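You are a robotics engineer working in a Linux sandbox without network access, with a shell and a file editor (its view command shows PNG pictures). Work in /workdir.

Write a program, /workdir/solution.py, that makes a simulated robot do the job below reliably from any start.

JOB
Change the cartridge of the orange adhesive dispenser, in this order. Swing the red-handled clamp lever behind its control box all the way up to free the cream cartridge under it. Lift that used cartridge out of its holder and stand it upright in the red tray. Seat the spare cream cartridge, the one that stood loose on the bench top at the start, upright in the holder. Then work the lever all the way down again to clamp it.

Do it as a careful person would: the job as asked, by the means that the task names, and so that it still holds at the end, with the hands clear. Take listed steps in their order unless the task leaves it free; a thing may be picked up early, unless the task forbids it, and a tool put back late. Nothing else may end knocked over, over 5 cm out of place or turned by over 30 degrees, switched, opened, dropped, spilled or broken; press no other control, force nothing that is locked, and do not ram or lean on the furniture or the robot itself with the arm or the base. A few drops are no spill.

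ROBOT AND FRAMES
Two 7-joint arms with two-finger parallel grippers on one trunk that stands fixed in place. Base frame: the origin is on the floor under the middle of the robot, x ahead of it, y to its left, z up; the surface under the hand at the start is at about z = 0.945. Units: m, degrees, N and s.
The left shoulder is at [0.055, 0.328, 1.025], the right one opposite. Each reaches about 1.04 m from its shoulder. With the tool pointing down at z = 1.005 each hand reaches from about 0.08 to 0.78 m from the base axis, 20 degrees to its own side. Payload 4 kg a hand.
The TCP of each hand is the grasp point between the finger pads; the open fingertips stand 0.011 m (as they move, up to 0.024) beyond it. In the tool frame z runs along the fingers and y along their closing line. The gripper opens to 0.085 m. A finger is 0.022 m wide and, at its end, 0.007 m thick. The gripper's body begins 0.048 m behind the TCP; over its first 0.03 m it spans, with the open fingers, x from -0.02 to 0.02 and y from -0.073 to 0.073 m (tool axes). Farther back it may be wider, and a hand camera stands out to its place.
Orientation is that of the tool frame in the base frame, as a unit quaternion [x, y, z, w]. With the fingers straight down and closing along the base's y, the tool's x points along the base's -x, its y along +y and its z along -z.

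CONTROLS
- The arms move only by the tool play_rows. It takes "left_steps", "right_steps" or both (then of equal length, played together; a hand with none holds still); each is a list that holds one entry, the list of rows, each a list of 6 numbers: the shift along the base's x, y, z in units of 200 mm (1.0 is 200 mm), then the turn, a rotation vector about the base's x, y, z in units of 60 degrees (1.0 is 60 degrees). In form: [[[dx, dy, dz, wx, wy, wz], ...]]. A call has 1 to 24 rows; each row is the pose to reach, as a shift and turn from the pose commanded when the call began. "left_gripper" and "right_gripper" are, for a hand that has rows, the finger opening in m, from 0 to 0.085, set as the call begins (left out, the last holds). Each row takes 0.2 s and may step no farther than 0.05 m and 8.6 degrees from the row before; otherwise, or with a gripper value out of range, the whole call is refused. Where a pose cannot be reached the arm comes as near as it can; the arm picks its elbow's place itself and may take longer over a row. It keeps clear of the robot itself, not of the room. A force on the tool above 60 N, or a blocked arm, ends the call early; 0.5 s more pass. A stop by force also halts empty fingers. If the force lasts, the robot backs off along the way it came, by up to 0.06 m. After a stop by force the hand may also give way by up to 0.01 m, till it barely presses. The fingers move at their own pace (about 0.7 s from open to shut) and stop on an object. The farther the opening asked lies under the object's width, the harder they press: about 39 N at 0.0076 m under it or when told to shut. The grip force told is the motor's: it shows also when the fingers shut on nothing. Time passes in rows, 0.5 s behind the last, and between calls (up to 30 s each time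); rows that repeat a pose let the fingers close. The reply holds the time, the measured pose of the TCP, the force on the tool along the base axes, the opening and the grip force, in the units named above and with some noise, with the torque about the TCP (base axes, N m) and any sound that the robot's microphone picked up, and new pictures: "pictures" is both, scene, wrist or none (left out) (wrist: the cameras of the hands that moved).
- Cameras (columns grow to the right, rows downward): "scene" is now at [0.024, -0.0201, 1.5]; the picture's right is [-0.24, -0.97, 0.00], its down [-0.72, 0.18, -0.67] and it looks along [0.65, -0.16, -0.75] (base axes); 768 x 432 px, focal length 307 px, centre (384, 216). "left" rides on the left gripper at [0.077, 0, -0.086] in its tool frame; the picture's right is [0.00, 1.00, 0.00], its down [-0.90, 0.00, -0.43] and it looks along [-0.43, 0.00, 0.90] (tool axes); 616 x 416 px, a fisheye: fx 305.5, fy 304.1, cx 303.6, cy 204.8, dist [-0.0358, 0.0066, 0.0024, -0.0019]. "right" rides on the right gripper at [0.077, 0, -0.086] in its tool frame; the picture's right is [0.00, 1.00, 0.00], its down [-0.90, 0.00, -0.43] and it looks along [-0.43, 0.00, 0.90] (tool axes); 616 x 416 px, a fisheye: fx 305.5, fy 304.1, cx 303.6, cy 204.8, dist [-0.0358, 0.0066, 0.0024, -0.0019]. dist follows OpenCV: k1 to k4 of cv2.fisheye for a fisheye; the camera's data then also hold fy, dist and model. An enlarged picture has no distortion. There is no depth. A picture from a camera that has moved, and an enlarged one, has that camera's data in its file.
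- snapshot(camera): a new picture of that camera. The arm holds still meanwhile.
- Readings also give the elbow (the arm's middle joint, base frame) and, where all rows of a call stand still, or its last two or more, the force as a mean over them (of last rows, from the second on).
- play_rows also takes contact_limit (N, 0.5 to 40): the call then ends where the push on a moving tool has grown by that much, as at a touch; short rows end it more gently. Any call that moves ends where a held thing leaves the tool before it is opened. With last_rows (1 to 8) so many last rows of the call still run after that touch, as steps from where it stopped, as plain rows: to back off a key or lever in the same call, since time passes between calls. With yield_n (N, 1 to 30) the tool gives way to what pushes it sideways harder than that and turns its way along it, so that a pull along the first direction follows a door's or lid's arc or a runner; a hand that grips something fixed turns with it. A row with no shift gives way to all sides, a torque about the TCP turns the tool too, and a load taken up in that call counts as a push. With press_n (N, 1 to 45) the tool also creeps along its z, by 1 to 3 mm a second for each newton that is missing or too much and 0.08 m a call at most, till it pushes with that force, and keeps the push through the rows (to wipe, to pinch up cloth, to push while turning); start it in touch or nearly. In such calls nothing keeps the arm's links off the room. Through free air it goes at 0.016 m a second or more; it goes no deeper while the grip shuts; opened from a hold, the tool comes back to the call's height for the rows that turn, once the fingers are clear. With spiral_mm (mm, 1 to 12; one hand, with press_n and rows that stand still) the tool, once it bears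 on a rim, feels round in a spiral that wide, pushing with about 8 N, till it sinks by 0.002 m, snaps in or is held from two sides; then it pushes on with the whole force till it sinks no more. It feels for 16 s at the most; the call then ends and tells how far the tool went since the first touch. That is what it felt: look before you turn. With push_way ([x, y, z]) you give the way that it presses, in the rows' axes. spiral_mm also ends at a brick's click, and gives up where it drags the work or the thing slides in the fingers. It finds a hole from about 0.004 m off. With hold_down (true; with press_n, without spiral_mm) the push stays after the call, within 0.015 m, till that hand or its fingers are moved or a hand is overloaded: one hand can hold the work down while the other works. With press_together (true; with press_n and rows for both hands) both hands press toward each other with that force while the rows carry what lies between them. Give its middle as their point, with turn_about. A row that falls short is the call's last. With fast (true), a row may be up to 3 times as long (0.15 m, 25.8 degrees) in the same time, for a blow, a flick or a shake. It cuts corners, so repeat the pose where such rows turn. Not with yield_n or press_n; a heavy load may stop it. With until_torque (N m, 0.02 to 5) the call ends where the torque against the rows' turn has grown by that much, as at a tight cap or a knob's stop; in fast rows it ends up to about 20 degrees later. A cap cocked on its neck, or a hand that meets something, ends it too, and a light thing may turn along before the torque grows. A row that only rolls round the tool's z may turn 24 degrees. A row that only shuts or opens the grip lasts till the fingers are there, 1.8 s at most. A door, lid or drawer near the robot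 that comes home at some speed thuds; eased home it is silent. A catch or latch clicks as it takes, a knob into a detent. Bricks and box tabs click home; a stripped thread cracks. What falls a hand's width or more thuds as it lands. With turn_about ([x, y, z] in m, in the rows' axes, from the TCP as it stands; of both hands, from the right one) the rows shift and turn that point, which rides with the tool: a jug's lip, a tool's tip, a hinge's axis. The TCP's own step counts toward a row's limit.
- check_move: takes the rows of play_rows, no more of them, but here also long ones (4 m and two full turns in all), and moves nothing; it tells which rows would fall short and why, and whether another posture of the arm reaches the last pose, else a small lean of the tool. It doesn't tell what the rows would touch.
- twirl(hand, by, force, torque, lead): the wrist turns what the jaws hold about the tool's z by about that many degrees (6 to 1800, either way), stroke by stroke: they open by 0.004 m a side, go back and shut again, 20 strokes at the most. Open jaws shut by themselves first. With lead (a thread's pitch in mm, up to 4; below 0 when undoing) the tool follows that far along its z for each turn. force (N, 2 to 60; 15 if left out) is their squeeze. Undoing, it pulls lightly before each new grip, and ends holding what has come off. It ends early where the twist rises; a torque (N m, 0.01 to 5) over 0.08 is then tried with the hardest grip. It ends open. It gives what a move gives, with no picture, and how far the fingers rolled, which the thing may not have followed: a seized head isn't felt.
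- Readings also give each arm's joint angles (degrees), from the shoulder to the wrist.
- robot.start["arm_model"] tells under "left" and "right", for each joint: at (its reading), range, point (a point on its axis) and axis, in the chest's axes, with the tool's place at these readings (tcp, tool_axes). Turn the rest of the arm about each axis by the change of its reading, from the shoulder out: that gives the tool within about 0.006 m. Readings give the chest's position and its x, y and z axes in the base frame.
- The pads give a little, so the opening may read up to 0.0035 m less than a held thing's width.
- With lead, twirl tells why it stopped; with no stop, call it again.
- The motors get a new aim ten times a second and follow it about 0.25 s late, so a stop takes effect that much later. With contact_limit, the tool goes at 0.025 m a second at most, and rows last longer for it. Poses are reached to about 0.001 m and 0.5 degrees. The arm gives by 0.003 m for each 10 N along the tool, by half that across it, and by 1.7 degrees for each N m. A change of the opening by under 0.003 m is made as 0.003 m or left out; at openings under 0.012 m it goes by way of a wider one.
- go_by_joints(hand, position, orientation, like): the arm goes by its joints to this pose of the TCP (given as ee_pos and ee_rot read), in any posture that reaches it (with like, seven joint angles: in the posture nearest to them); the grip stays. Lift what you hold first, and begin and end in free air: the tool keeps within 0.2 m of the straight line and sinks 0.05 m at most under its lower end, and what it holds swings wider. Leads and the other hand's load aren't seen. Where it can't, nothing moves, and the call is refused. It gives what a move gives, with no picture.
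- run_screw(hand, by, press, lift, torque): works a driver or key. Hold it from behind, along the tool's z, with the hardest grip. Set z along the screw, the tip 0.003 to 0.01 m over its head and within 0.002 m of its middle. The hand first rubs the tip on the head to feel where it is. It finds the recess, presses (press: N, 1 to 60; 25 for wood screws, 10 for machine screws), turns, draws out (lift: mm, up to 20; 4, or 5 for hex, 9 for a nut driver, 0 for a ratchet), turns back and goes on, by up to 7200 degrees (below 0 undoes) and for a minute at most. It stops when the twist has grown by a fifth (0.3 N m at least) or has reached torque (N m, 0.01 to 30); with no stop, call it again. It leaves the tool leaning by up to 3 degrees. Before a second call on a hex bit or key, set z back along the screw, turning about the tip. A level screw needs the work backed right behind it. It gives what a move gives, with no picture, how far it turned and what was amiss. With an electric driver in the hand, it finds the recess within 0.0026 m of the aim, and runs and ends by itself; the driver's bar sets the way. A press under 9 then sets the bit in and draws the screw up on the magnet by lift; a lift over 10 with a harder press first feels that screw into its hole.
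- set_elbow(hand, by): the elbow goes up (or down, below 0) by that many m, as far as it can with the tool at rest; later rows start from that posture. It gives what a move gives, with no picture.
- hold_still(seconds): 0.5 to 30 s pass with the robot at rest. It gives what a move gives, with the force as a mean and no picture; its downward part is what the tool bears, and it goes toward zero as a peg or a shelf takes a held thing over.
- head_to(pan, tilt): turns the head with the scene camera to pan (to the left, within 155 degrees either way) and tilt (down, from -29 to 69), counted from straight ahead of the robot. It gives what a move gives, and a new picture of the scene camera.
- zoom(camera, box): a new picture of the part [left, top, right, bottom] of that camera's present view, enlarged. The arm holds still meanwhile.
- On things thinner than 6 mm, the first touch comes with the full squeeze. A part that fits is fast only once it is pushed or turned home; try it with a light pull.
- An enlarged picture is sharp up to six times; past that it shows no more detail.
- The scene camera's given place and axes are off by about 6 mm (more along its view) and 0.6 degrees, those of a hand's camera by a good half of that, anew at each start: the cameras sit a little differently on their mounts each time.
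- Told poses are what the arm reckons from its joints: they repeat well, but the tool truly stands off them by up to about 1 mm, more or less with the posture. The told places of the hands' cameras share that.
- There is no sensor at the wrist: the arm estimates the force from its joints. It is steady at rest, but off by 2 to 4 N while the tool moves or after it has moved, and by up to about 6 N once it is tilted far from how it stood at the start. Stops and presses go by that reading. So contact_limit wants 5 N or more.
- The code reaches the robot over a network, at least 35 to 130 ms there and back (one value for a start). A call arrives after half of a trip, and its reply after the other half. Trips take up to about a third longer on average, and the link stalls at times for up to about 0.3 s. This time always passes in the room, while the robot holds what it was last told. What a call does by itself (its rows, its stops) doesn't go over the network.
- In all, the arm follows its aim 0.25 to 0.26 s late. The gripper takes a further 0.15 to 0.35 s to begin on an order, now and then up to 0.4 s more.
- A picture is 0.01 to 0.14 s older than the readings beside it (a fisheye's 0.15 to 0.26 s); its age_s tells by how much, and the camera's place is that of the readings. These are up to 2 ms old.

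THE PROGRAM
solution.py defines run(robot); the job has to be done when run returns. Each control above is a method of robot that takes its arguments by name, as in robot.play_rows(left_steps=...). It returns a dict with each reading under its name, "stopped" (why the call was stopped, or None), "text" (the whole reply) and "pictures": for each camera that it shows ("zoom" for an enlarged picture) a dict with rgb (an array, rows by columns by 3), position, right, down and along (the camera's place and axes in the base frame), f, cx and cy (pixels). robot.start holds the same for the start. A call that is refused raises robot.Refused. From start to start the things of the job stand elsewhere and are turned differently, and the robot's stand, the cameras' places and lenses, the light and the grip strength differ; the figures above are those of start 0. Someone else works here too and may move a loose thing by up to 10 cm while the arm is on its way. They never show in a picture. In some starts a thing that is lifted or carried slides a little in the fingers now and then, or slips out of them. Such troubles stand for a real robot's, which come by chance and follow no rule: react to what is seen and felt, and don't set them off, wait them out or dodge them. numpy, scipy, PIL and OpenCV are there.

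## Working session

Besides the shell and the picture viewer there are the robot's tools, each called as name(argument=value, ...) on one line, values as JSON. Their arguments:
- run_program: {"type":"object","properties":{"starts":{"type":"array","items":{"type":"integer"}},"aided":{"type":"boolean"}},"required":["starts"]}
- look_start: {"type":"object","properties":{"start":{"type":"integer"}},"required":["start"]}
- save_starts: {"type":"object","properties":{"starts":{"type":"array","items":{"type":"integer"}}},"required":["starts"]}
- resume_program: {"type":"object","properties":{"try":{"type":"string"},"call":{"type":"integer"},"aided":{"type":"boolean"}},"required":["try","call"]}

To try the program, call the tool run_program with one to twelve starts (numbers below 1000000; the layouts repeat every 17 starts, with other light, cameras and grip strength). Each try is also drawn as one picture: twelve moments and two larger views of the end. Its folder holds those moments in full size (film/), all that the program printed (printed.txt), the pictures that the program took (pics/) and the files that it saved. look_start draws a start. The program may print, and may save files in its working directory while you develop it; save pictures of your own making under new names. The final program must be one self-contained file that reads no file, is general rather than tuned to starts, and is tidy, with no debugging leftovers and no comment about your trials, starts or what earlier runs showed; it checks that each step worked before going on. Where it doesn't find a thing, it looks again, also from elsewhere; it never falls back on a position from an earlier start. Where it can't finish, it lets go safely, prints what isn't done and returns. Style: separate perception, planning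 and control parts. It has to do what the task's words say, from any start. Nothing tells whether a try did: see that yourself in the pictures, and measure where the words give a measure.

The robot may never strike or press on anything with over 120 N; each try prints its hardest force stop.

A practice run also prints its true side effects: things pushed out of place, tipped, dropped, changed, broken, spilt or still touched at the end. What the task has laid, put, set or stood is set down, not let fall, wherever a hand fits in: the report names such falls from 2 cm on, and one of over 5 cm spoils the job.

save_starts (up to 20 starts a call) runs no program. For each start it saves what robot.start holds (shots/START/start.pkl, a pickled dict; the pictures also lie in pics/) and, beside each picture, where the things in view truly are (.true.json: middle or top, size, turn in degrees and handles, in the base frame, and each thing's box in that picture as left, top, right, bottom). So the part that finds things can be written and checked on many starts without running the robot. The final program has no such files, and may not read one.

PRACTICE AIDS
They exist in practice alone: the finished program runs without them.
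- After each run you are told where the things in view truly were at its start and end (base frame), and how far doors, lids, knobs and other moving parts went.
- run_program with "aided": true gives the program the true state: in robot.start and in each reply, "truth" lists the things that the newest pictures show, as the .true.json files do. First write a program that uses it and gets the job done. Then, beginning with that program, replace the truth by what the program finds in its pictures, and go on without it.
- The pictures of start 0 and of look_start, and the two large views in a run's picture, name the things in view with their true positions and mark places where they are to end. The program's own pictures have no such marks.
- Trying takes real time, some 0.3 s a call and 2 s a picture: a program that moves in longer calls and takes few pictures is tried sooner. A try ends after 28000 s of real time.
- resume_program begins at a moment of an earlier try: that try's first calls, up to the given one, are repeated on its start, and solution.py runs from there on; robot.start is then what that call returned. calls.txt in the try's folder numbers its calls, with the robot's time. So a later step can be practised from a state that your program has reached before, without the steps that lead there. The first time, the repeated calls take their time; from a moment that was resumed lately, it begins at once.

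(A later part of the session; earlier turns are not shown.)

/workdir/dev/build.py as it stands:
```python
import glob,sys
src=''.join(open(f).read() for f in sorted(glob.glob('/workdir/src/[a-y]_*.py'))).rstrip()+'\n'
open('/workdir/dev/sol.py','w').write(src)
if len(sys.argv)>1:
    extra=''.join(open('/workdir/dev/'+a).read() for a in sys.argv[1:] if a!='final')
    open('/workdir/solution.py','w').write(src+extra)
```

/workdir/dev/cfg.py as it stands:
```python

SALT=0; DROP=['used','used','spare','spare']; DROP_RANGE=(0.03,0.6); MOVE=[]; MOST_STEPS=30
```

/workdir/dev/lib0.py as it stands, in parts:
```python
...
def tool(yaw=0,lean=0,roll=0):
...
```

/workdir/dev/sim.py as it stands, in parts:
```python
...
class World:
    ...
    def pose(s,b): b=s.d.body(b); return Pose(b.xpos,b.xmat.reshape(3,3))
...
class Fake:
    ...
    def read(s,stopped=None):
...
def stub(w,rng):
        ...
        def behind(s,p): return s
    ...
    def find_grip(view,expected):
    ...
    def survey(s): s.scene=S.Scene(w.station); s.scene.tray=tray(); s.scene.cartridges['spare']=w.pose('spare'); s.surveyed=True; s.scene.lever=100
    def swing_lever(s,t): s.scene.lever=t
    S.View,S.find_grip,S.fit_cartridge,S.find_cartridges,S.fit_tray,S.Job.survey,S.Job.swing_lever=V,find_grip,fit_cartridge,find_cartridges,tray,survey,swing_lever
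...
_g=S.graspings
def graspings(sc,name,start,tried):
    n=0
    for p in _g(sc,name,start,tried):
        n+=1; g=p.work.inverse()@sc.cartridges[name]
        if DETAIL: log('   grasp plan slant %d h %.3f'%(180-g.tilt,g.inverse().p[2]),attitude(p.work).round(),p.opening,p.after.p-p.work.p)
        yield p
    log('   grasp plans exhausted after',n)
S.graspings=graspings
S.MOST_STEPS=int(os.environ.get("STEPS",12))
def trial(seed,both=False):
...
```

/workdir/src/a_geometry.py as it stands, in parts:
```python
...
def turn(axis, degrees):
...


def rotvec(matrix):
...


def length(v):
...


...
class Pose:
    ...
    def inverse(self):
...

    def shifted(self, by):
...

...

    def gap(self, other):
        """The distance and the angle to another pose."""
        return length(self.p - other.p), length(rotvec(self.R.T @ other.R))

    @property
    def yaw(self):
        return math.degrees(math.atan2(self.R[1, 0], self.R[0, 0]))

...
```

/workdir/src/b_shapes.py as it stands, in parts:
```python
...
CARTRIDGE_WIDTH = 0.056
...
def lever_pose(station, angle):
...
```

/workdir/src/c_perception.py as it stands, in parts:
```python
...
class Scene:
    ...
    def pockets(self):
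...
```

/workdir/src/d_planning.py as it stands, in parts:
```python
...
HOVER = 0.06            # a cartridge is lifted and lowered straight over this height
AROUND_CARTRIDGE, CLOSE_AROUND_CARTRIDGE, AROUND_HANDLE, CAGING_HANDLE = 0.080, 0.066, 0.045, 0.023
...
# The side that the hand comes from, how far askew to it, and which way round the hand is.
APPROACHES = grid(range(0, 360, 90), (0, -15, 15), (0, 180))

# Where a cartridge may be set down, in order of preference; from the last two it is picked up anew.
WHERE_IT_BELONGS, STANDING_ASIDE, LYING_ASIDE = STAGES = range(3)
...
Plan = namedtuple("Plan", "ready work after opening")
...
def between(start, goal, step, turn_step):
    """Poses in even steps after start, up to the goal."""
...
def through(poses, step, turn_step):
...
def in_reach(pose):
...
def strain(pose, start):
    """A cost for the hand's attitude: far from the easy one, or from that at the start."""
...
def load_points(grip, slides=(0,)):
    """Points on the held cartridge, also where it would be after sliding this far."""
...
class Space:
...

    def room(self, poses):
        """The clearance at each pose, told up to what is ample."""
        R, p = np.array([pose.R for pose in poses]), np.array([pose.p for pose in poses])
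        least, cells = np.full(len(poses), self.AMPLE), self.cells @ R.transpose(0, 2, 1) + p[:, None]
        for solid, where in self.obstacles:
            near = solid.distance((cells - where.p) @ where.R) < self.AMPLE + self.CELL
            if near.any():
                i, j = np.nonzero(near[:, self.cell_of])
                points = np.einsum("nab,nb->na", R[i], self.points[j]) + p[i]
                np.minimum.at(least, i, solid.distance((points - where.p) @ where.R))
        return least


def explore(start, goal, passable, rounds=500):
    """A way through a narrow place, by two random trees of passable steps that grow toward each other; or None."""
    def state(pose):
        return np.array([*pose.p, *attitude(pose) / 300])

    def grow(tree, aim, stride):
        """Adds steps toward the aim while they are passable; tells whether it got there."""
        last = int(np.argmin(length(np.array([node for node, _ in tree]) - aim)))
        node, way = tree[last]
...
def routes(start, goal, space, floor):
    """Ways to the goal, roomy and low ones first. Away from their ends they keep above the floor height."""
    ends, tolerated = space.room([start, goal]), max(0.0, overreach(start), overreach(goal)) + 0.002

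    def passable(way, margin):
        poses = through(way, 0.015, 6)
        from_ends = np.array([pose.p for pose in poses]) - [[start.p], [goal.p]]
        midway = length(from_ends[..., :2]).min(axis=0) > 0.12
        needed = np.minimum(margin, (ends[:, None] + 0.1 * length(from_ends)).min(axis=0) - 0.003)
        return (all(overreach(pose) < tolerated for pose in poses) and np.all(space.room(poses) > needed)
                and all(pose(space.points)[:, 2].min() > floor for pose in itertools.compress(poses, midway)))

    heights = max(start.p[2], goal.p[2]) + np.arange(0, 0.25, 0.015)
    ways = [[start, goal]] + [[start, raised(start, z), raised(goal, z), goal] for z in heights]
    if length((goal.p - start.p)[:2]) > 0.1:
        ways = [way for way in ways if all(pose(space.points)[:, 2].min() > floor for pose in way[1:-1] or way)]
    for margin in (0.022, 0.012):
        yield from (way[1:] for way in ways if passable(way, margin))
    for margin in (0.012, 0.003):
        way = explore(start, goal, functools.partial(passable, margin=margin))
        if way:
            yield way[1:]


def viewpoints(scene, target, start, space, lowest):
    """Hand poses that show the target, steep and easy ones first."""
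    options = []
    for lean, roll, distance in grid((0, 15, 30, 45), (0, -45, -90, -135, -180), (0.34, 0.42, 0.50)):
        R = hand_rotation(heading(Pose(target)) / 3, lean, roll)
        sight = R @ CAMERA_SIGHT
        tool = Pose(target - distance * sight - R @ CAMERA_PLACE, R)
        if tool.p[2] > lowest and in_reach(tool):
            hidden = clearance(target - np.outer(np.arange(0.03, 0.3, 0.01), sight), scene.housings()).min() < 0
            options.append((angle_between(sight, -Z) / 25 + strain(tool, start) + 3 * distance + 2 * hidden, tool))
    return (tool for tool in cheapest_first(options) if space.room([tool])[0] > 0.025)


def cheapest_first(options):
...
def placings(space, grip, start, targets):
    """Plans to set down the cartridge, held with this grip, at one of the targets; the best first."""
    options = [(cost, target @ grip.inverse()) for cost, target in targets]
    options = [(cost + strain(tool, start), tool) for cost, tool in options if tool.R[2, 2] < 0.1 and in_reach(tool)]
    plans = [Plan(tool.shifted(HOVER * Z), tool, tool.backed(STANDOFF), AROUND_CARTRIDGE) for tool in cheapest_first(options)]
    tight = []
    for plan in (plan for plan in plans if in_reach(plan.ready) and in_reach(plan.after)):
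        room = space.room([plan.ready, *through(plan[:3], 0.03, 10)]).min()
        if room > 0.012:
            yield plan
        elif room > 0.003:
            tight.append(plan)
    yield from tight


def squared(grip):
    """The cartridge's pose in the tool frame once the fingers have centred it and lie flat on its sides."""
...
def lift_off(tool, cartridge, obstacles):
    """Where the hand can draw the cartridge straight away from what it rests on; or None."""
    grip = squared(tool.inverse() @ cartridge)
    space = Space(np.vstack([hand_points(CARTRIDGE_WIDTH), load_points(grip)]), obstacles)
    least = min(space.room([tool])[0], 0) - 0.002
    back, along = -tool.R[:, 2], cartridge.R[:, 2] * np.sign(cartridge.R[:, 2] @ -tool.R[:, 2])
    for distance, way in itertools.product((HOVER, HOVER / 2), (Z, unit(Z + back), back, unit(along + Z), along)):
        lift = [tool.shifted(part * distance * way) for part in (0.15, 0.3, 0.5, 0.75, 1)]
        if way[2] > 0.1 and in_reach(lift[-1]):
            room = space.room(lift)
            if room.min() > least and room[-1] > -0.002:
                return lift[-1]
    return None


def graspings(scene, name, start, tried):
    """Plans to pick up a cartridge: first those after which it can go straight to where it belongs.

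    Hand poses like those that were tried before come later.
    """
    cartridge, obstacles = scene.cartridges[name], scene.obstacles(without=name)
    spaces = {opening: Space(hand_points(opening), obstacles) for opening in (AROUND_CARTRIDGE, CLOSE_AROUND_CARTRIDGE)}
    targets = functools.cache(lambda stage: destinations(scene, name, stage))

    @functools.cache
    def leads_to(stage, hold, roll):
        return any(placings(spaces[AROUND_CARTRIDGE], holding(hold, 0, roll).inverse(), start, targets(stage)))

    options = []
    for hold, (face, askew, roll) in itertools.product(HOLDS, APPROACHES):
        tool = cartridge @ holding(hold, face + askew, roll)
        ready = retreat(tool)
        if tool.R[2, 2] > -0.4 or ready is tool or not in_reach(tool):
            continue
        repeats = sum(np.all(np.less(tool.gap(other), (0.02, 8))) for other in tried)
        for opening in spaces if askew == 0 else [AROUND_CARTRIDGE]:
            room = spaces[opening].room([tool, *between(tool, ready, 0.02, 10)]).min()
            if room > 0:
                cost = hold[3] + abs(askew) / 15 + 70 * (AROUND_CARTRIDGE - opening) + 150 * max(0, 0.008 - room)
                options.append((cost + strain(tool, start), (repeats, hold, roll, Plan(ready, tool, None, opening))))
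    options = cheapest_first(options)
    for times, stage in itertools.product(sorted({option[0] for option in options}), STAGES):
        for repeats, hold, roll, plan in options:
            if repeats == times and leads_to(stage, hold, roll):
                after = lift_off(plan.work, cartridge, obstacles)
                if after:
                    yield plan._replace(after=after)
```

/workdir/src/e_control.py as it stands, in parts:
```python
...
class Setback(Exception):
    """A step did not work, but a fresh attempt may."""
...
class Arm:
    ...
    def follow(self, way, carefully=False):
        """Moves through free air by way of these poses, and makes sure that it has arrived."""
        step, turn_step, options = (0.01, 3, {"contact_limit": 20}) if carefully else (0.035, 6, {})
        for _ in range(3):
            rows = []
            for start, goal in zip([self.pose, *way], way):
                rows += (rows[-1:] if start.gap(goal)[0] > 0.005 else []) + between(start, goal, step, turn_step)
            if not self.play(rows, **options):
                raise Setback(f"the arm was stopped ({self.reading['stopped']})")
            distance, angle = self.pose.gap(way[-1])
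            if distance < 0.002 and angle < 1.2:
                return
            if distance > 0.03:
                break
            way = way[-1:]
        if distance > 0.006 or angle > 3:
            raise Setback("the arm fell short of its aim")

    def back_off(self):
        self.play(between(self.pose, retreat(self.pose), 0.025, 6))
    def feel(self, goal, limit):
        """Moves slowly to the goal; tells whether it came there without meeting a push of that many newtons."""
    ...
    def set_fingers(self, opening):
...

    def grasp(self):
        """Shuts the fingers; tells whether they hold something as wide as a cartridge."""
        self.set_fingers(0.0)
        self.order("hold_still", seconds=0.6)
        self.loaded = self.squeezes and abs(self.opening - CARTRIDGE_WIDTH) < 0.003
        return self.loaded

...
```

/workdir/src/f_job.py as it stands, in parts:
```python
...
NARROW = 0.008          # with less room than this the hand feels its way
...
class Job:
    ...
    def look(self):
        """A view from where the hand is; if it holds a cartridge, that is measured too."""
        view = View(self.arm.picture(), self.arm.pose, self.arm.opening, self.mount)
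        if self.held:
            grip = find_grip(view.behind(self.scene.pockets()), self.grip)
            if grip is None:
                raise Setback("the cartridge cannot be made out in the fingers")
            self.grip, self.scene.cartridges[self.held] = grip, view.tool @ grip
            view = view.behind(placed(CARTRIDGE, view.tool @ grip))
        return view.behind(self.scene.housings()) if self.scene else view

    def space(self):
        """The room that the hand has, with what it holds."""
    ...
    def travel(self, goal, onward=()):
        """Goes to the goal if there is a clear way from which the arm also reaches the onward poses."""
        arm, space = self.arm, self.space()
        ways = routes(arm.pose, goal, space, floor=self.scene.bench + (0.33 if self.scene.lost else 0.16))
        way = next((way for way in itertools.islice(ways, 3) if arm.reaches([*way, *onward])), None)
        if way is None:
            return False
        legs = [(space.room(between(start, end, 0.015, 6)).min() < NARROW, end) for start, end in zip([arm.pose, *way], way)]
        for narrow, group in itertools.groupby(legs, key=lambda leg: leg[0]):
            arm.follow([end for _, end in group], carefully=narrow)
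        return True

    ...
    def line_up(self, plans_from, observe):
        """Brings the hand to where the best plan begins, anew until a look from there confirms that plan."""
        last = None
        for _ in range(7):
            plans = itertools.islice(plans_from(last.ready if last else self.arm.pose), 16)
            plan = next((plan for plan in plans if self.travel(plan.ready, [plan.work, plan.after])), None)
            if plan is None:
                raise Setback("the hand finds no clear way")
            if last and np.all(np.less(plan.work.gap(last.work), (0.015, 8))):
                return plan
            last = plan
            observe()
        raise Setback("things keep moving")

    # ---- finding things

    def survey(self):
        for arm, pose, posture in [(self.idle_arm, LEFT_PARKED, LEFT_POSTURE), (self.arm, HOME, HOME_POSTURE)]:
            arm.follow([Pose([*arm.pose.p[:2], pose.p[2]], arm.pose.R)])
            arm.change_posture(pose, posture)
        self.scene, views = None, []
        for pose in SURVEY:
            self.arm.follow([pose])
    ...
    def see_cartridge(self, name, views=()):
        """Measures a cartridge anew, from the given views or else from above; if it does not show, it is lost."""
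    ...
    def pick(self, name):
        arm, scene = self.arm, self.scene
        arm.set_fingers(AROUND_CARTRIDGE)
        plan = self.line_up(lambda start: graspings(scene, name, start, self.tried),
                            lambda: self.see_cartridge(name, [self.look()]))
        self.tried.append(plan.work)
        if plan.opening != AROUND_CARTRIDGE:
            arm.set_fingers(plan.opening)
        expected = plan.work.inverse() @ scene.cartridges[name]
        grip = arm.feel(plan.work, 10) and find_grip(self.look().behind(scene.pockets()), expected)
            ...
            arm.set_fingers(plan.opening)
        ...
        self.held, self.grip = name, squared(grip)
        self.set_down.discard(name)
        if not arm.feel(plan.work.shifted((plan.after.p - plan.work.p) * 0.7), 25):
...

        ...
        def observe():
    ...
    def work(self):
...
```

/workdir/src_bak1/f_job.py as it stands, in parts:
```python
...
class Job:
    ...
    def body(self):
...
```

```bash
cd /workdir/dev; grep " ok " r1.txt | awk '{f=0; for(i=1;i<=NF;i++){if($i=="F")F=$(i+1); if($i=="tray"){t=$(i+1);a=$(i+2)}; if($i=="calls")c=$(i+1)}; if(F>30||t>0.015||a>10||c>160||$0~/fixed|lever/)print}' | cut -c1-140; TOP=4 python why.py 0 12 20 35 49 57 8 | cut -c1-190; cat simlog/22.txt | tail -n +3 | head -20 | cut -c1-150; cat simlog/59.txt | tail -n +3 | head -24| cut -c1-150
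```

```text
11 ok used rel [-0.     0.001  0.065] tilt 0 az -32 tray 0.0 0 calls 115 cpu 11 F 28 lever 
17 ok spare rel [-0.001  0.001  0.065] tilt 0 az -95 tray 0.0 0 calls 89 cpu 8 F 45 
18 ok spare rel [-0.427 -0.075  0.008] tilt 90 az -149 tray 0.0 0 calls 78 cpu 8 F 125 lever 
24 ok spare rel [-0.316 -0.13   0.008] tilt 90 az -57 tray 0.0 0 calls 80 cpu 9 F 32 
31 ok spare rel [ 0.    -0.     0.065] tilt 0 az 178 tray 0.0 0 calls 102 cpu 8 F 47 
34 ok used rel [0.    0.002 0.065] tilt 0 az -62 tray 0.0 0 calls 141 cpu 15 F 34 lever there were too many setbacks
40 ok used rel [-0.357  0.282  0.02 ] tilt 81 az 156 tray 0.007 0 calls 167 cpu 21 F 38 there were too many setbacks
56 ok spare rel [-0.018 -0.127  0.008] tilt 89 az -121 tray 0.0 0 calls 94 cpu 7 F 34 
67 ok spare rel [-0.03  -0.111  0.008] tilt 90 az -179 tray 0.0 0 calls 75 cpu 9 F 37 
dropped 67 ok 57 floor 0 undropped ok 1 of 1
0 FAIL used rel [-0.263  0.11   0.046] tilt 30 az -78 tray 0.0 0 calls 36 cpu 4 F 7 there were too many setbacks | now rel [-0.263  0.054  0.008] tilt 90 az -88 [ 0.66 -0.12  0.88]
(115, 0.022) 15.0 0.0 [-25. -14. -91.] over -0.089 -0.075 1 room 0.0017 [-0.38  0.12  0.  ] [ 0.02 -0.07 -0.04] lift False [0, 0, 1]
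(115, 0.022) 15.0 180.0 [ -25.  -14. -271.] over -0.089 -0.075 0 room 0.0017 [-0.38  0.12  0.  ] [-0.02  0.07 -0.04] lift False [0, 0, 1]
(100, 0.018) 15.0 180.0 [  -9.  -15. -270.] over -0.126 -0.112 0 room 0.0014 [-0.24 -0.01  0.15] [ 0.06 -0.04 -0.11] lift False [0, 0, 1]
(100, 0.018) 15.0 0.0 [ -9. -15. -90.] over -0.126 -0.112 1 room 0.0013 [-0.24 -0.01  0.15] [-0.05  0.04 -0.11] lift False [0, 0, 1]
12 FAIL used rel [0.021 0.025 0.075] tilt 46 az 51 tray 0.0 0 calls 56 cpu 5 F 8 there were too many setbacks | now rel [0.038 0.039 0.067] tilt 85 az 48 [ 0.66 -0.07  0.88]
(100, 0.018) 15.0 180.0 [  -7.  -28. -131.] over -0.131 -0.122 1 room -0.0006 [0.   0.04 0.02] [ 0.01 -0.05  0.01] lift True [0, 0, 1]
(130, 0.02) -15.0 180.0 [  53.  -10. -145.] over -0.103 -0.095 1 room -0.0024 [0.04 0.   0.02] [0.   0.05 0.01] lift True [0, 0, 0]
(130, 0.02) -15.0 0.0 [ 53. -10.  35.] over -0.103 -0.095 1 room -0.0024 [0.04 0.   0.02] [ 0.   -0.05  0.01] lift True [0, 0, 1]
(115, 0.022) -15.0 0.0 [44.  4. 40.] over -0.074 -0.063 1 room -0.0034 [0.04 0.   0.02] [ 0.   -0.05  0.01] lift True [0, 0, 1]
20 FAIL spare rel [-0.211 -0.124  0.008] tilt 89 az -21 tray 0.0 0 calls 50 cpu 3 F 10 there were too many setbacks | now rel [-0.211 -0.124  0.008] tilt 90 az -21 [ 0.66 -0.07  0.88]
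(145, 0.019) -15.0 0.0 [-30. -47. -13.] over -0.051 -0.063 1 room -0.0079 [-0.18 -0.01  0.07] [-0.01  0.05  0.01] lift False [0, 0, 0]
(145, 0.019) -15.0 180.0 [ -30.  -47. -193.] over -0.051 -0.063 1 room -0.0079 [-0.18 -0.01  0.07] [ 0.01 -0.05  0.01] lift False [0, 0, 0]
(145, 0.019) 0.0 0.0 [-21. -51. -21.] over -0.006 -0.013 1 room -0.0080 [-0.24 -0.01  0.03] [-0.01  0.04  0.  ] lift True [0, 0, 0]
(145, 0.019) 0.0 180.0 [ -21.  -51. -201.] over -0.006 -0.013 1 room -0.0080 [-0.24 -0.01  0.03] [ 0.01 -0.04  0.  ] lift True [0, 0, 0]
35 FAIL used rel [-0.087  0.057  0.048] tilt 31 az 70 tray 0.0 0 calls 36 cpu 3 F 9 there were too many setbacks | now rel [-0.088  0.056  0.048] tilt 32 az 73 [ 0.66 -0.07  0.88]
(35, 0.111) -15.0 0.0 [ 2. -0. 71.] over -0.056 -0.039 0 room 0.0039 [-0.18 -0.01  0.07] [ 0.02  0.04 -0.06] lift False [1, 1, 1]
(50, 0.11) 15.0 0.0 [  19.   18. -266.] over -0.023 -0.002 0 room -0.0019 [-0.18 -0.01  0.07] [-0.01  0.07 -0.04] lift False [1, 1, 1]
(50, 0.11) 15.0 180.0 [ 19.  18. -86.] over -0.023 -0.002 1 room -0.0019 [-0.18 -0.01  0.07] [ 0.01 -0.07 -0.04] lift True [1, 1, 1]
(65, 0.108) 15.0 0.0 [  34.   18. -268.] over -0.050 -0.037 0 room -0.0036 [-0.18 -0.01  0.07] [ 0.02  0.07 -0.04] lift False [1, 1, 1]
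49 FAIL used rel [-0.1   -0.038  0.008] tilt 89 az -86 tray 0.0 0 calls 36 cpu 3 F 6 there were too many setbacks | now rel [-0.1   -0.038  0.008] tilt 90 az -86 [ 0.71 -0.02  0.88]
(50, 0.11) 0.0 0.0 [ 40.   3. -86.] over -0.095 -0.085 1 room -0.0087 [-0.18 -0.01  0.07] [ 0.01 -0.04  0.02] lift True [1, 1, 1]
(65, 0.108) 0.0 0.0 [ 25.   2. -86.] over -0.101 -0.090 1 room -0.0088 [-0.18 -0.01  0.07] [ 0.01 -0.04  0.02] lift True [1, 1, 1]
(65, 0.108) 0.0 180.0 [  25.    2. -266.] over -0.101 -0.090 1 room -0.0088 [-0.18 -0.01  0.07] [-0.01  0.04  0.02] lift True [1, 1, 1]
(80, 0.112) -15.0 0.0 [  9.  16. -87.] over -0.039 -0.018 1 room -0.0130 [-0.18 -0.01  0.07] [ 0.02 -0.06 -0.04] lift True [0, 1, 1]
57 FAIL spare rel [-0.104  0.052  0.044] tilt 38 az 90 tray 0.0 0 calls 54 cpu 4 F 15 there were too many setbacks | now rel [-0.104  0.051  0.043] tilt 38 az 90 [ 0.66 -0.07  0.88]
(35, 0.111) -15.0 0.0 [  -4.   -8. -283.] over -0.083 -0.069 0 room -0.0013 [-0.18 -0.01  0.07] [ 0.02  0.01 -0.06] lift False [0, 1, 1]
(20, 0.112) 15.0 0.0 [-32. -20.  21.] over -0.047 -0.033 1 room -0.0070 [-0.1   0.19  0.05] [0.   0.05 0.01] lift False [1, 1, 0]
(35, 0.111) 0.0 0.0 [  -3.    0. -271.] over -0.060 -0.044 0 room -0.0079 [-0.18 -0.01  0.07] [ 0.02  0.04 -0.03] lift False [0, 1, 1]
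(35, 0.111) 15.0 180.0 [ -25.  -34. -154.] over -0.086 -0.075 1 room -0.0098 [-0.01  0.19  0.25] [ 0.1  -0.02 -0.08] lift False [1, 1, 0]
8 FAIL used rel [-0.095  0.044  0.04 ] tilt 44 az 84 tray 0.0 0 calls 36 cpu 3 F 10 there were too many setbacks | now rel [-0.095  0.044  0.04 ] tilt 45 az 84 [ 0.66 -0.07  0.88]
(50, 0.11) -15.0 180.0 [   3.  -10. -106.] over -0.103 -0.091 1 room -0.0079 [-0.18 -0.01  0.07] [-0.02 -0.03 -0.06] lift False [1, 1, 1]
(50, 0.11) -15.0 0.0 [   3.  -10. -286.] over -0.103 -0.091 0 room -0.0079 [-0.18 -0.01  0.07] [ 0.02  0.03 -0.06] lift False [1, 1, 1]
(35, 0.111) 15.0 0.0 [-34. -31.  24.] over -0.063 -0.051 1 room -0.0085 [-0.18 -0.01  0.07] [ 0.1  -0.02 -0.08] lift False [1, 1, 1]
(35, 0.111) 0.0 0.0 [-42. -33.  10.] over -0.047 -0.035 1 room -0.0089 [-0.18 -0.01  0.07] [ 0.02 -0.06 -0.05] lift False [1, 1, 1]
    play n15  8 [0.34  0.23  0.976] [  5. -19.  15.] w0.0555 force {'used': array([ 0.011,  0.028, -0.014])}
pick spare | rel [-0.375 -0.032  0.045] tilt 0 az 93 
put spare | rel [-0.375 -0.031  0.105] tilt 0 az 75 grip [ 0.038 -0.     0.106] slant 19 hand [ -1. -20.  -2.]
DROP spare [ 0.405 -0.052  1.188]
  rests rel [-0.267 -0.026  0.045] tilt 0 az -55
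>>> Setback: the cartridge slipped out of the fingers.
search |  
pick spare | rel [-0.267 -0.026  0.045] tilt 0 az 14 
    play n9  25 [ 0.437 -0.047  1.006] [ -0. -19.  -0.] w0.0555 force {'spare': array([-0.011,  0.028,  0.019])}
>>> Setback: the spare cartridge does not come free.
pick spare | rel [-0.275 -0.027  0.045] tilt 0 az 159 
>>> Setback: the fingers did not get round the spare cartridge.
pick spare | rel [-0.275 -0.027  0.045] tilt 0 az 113 
>>> Setback: the fingers did not get round the spare cartridge.
pick spare | rel [-0.275 -0.027  0.045] tilt 0 az 22 
    play n9  25 [ 0.43  -0.048  1.012] [  -1.  -34. -181.] w0.0554 force {'spare': array([-0.011,  0.028, -0.01 ])}
>>> Setback: the spare cartridge does not come free.
pick spare | rel [-0.278 -0.029  0.045] tilt 0 az 16 
    play n9  25 [ 0.424 -0.049  1.015] [   0.  -48. -180.] w0.0554 force {'spare': array([0.011, 0.028, 0.019])}
>>> Setback: the spare cartridge does not come free.
    play n15  8 [0.365 0.309 0.977] [  8. -18.  24.] w0.0555 force {'used': array([ 0.011,  0.028, -0.014])}
pick spare | rel [-0.44  -0.037  0.045] tilt 0 az 87 
put spare | rel [-0.44  -0.037  0.105] tilt 0 az 8 grip [0.039 0.001 0.106] slant 20 hand [ -1. -20.  -3.]
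DROP spare [ 0.423 -0.09   1.188]
  rests rel [-0.073  0.032  0.036] tilt 117 az -133
>>> Setback: the cartridge slipped out of the fingers.
search |  
pick spare | rel [-0.073  0.032  0.036] tilt 117 az -133 
>>> Setback: the fingers did not get round the spare cartridge.
pick spare | rel [-0.072  0.031  0.036] tilt 116 az -133 
>>> Setback: the fingers did not get round the spare cartridge.
pick spare | rel [-0.072  0.03   0.035] tilt 116 az -134 
>>> Setback: the fingers did not get round the spare cartridge.
pick spare | rel [-0.073  0.029  0.035] tilt 116 az -134 
>>> Setback: the fingers did not get round the spare cartridge.
pick spare | rel [-0.074  0.028  0.035] tilt 116 az -133 
>>> Setback: the fingers did not get round the spare cartridge.
pick spare | rel [-0.074  0.027  0.035] tilt 116 az -133 
>>> Setback: the fingers did not get round the spare cartridge.
pick spare | rel [-0.074  0.026  0.035] tilt 116 az -133 
>>> Setback: the fingers did not get round the spare cartridge.
pick spare | rel [-0.074  0.026  0.035] tilt 117 az -132 
put spare | rel [-0.055  0.049  0.085] tilt 118 az -132 grip [ 0.017 -0.001  0.007] slant 99 hand [  22.   -1. -127.]
    play n15  8 [0.203 0.144 0.897] [-10. -11. -43.] w0.0554 force {'spare': array([0.011, 0.028, 0.015])}
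```

```bash
cd /workdir/dev; D=1 python sim.py v 18 | tail -n 14 | cut -c1-170; echo; for s in 11 34; do grep -B1 -A1 "lever" simlog/$s.txt | head -6 | cut -c1-170; done
```

```text
    play n17   [ 0.66  -0.075  1.026] [ 95.  -0. -90.] w0.0555  
    play n1   [ 0.661 -0.076  1.026] [ 95.   0. -90.] w0.0555  
    play n15  8 [ 0.661 -0.076  0.966] [ 95.   0. -90.] w0.0555 force {'spare': array([ 0.011,  0.028, -0.013])}
    play n2 0.08  [ 0.661 -0.076  0.966] [ 95.   0. -90.] w0.0800  
    play n4   [ 0.661 -0.15   0.959] [ 95.   0. -90.] w0.0800  
    play n20   [ 0.71  -0.094  1.115] [103.   2. -93.] w0.0803 force {'lever': array([-0.011,  0.04 ,  0.014])}
>>> Setback: the arm was stopped (force).
    play n20   [ 0.71  -0.095  1.171] [102.  -1. -96.] w0.0800 force {'lever': array([0.011, 0.046, 0.014])}
>>> Setback: the arm was stopped (force).
    play n20   [ 0.397 -0.204  1.227] [ 11.  -8. -21.] w0.0800  
    play n3   [ 0.35  -0.22   1.235] [ -2. -10. -10.] w0.0800  
    play n14   [0.286 0.246 1.17 ] [  5. -14.  21.] w0.0800  
    play n14   [ 0.35  -0.22   1.235] [ -2. -10. -10.] w0.0800  
18 ok spare rel [-0.427 -0.075  0.008] tilt 90 az -149 tray 0.0 0 calls 78 cpu 7 F 125 lever 

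pick used | rel [0.001 0.003 0.065] tilt 0 az 18 
    play n9  25 [ 0.661 -0.067  0.999] [ 0. -5.  2.] w0.0555 force {'lever': array([-0.065, -0.004, -0.115]), 'used': array([ 0.011,  0.028, -0.011])}
>>> Setback: the used cartridge does not come free.
--
    play n15  8 [ 0.659 -0.07   0.995] [  0. -20.  -0.] w0.0555 force {'spare': array([-0.011,  0.028,  0.018])}
11 ok used rel [-0.     0.001  0.065] tilt 0 az -32 tray 0.0 0 calls 115 cpu 11 F 28 lever 
pick used | rel [0.    0.002 0.065] tilt 0 az 116 
    play n9  25 [ 0.66  -0.119  1.028] [ 0. -6.  1.] w0.0555 force {'lever': array([-0.065, -0.002, -0.086]), 'used': array([ 0.011,  0.028, -0.009])}
>>> Setback: the used cartridge does not come free.
--
STOP there were too many setbacks
34 ok used rel [0.    0.002 0.065] tilt 0 az -62 tray 0.0 0 calls 141 cpu 15 F 34 lever there were too many setbacks
```

```bash
cd /workdir; python - <<'E'
p='src/d_planning.py'; s=open(p).read()
old=s[s.index("    def room(self, poses):"):s.index("def explore(")]
new='''    def rooms(self, poses):
        """The clearance at each pose from each obstacle, told up to what is ample."""
        R, p = np.array([pose.R for pose in poses]), np.array([pose.p for pose in poses])
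        cells = self.cells @ R.transpose(0, 2, 1) + p[:, None]
        rooms = np.full((len(self.obstacles), len(poses)), self.AMPLE)
        for least, (solid, where) in zip(rooms, self.obstacles):
            near = solid.distance((cells - where.p) @ where.R) < self.AMPLE + self.CELL
            if near.any():
                i, j = np.nonzero(near[:, self.cell_of])
                points = np.einsum("nab,nb->na", R[i], self.points[j]) + p[i]
                np.minimum.at(least, i, solid.distance((points - where.p) @ where.R))
        return rooms.T

    def room(self, poses):
        return self.rooms(poses).min()


'''
s=s.replace(old,new)
s=s.replace("ends, tolerated = space.room([start, goal]),","ends, tolerated = space.rooms([start, goal]),")
s=s.replace("needed = np.minimum(margin, (ends[:, None] + 0.1 * length(from_ends)).min(axis=0) - 0.003)","needed = np.minimum(margin, (ends[:, None] + 0.1 * length(from_ends)[..., None]).min(axis=0) - 0.003)")
s=s.replace("np.all(space.room(poses) > needed)","np.all(space.rooms(poses) > needed)")
s=s.replace("space.room([tool])[0] > 0.025","space.room([tool]) > 0.025")
s=s.replace("through(plan[:3], 0.03, 10)]).min()","through(plan[:3], 0.03, 10)])")
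s=s.replace("between(tool, ready, 0.02, 10)]).min()","between(tool, ready, 0.02, 10)])")
old=s[s.index("    least = min(space.room([tool])[0], 0) - 0.002"):s.index("def graspings(")]
new='''    needed = np.minimum(space.rooms([tool]) - 0.002, 0.002)
    for distance, way in itertools.product((HOVER, HOVER / 2), LIFTS):
        lift = [tool.shifted(part * distance * way) for part in (0.15, 0.3, 0.5, 0.75, 1)]
        if in_reach(lift[-1]):
            rooms = space.rooms(lift)
            if np.all(rooms > needed) and rooms[-1].min() > -0.002:
                return lift[-1]
    return None


'''
s=s.replace(old,new)
s=s.replace('''(0, -15, 15), (0, 180))
''','''(0, -15, 15), (0, 180))
LIFTS = [Z] + [turn(Z, yaw) @ turn(Y, tilt) @ Z for tilt in (15, 35, 60) for yaw in range(0, 360, 45)]
''')
old=s[s.index("        repeats = sum(np.all("):]
new='''        repeats = sum(np.all(np.less(tool.gap(other), (0.02, 8))) for other in tried)
        for opening in spaces if askew == 0 else [AROUND_CARTRIDGE]:
            room = spaces[opening].room([tool, *between(tool, ready, 0.02, 10)])
            if room > -0.004:
                cost = hold[3] + abs(askew) / 15 + 70 * (AROUND_CARTRIDGE - opening) + 150 * max(0, 0.008 - room)
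                doubt = repeats + (room < 0)
                options.append((cost + strain(tool, start), (doubt, hold, roll, Plan(ready, tool, None, opening))))
    options = cheapest_first(options)
    for level, stage in itertools.product(sorted({option[0] for option in options}), STAGES):
        for doubt, hold, roll, plan in options:
            if doubt == level and leads_to(stage, hold, roll):
                after = lift_off(plan.work, cartridge, obstacles)
                if after:
                    yield plan._replace(after=after)

'''
s=s.replace(old,new)
s=s.replace("    Hand poses like those that were tried before come later.","    Hand poses that may brush something, or are like those that were tried before, come later.")
open(p,'w').write(s)
p='src/f_job.py'; s=open(p).read()
s=s.replace("between(start, end, 0.015, 6)).min() < NARROW","between(start, end, 0.015, 6)) < NARROW")
open(p,'w').write(s)
p='dev/sim.py'; s=open(p).read()
s=s.replace("def swing_lever(s,t): s.scene.lever=t","def swing_lever(s,t): s.scene.lever=t; w.d.mocap_pos[w.m.body('lever').mocapid[0]]=lever_pose(w.station,0).p+(t<50)*Z")
s=s.replace('os.environ.get("STEPS",12)','os.environ.get("STEPS",14)')
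open(p,'w').write(s)
E
cd dev; python build.py; (timeout 3000 python sim.py r 0 136 > r2.txt 2>&1 &) ; sleep 570; wc -l r2.txt
```

```text
120 r2.txt
```

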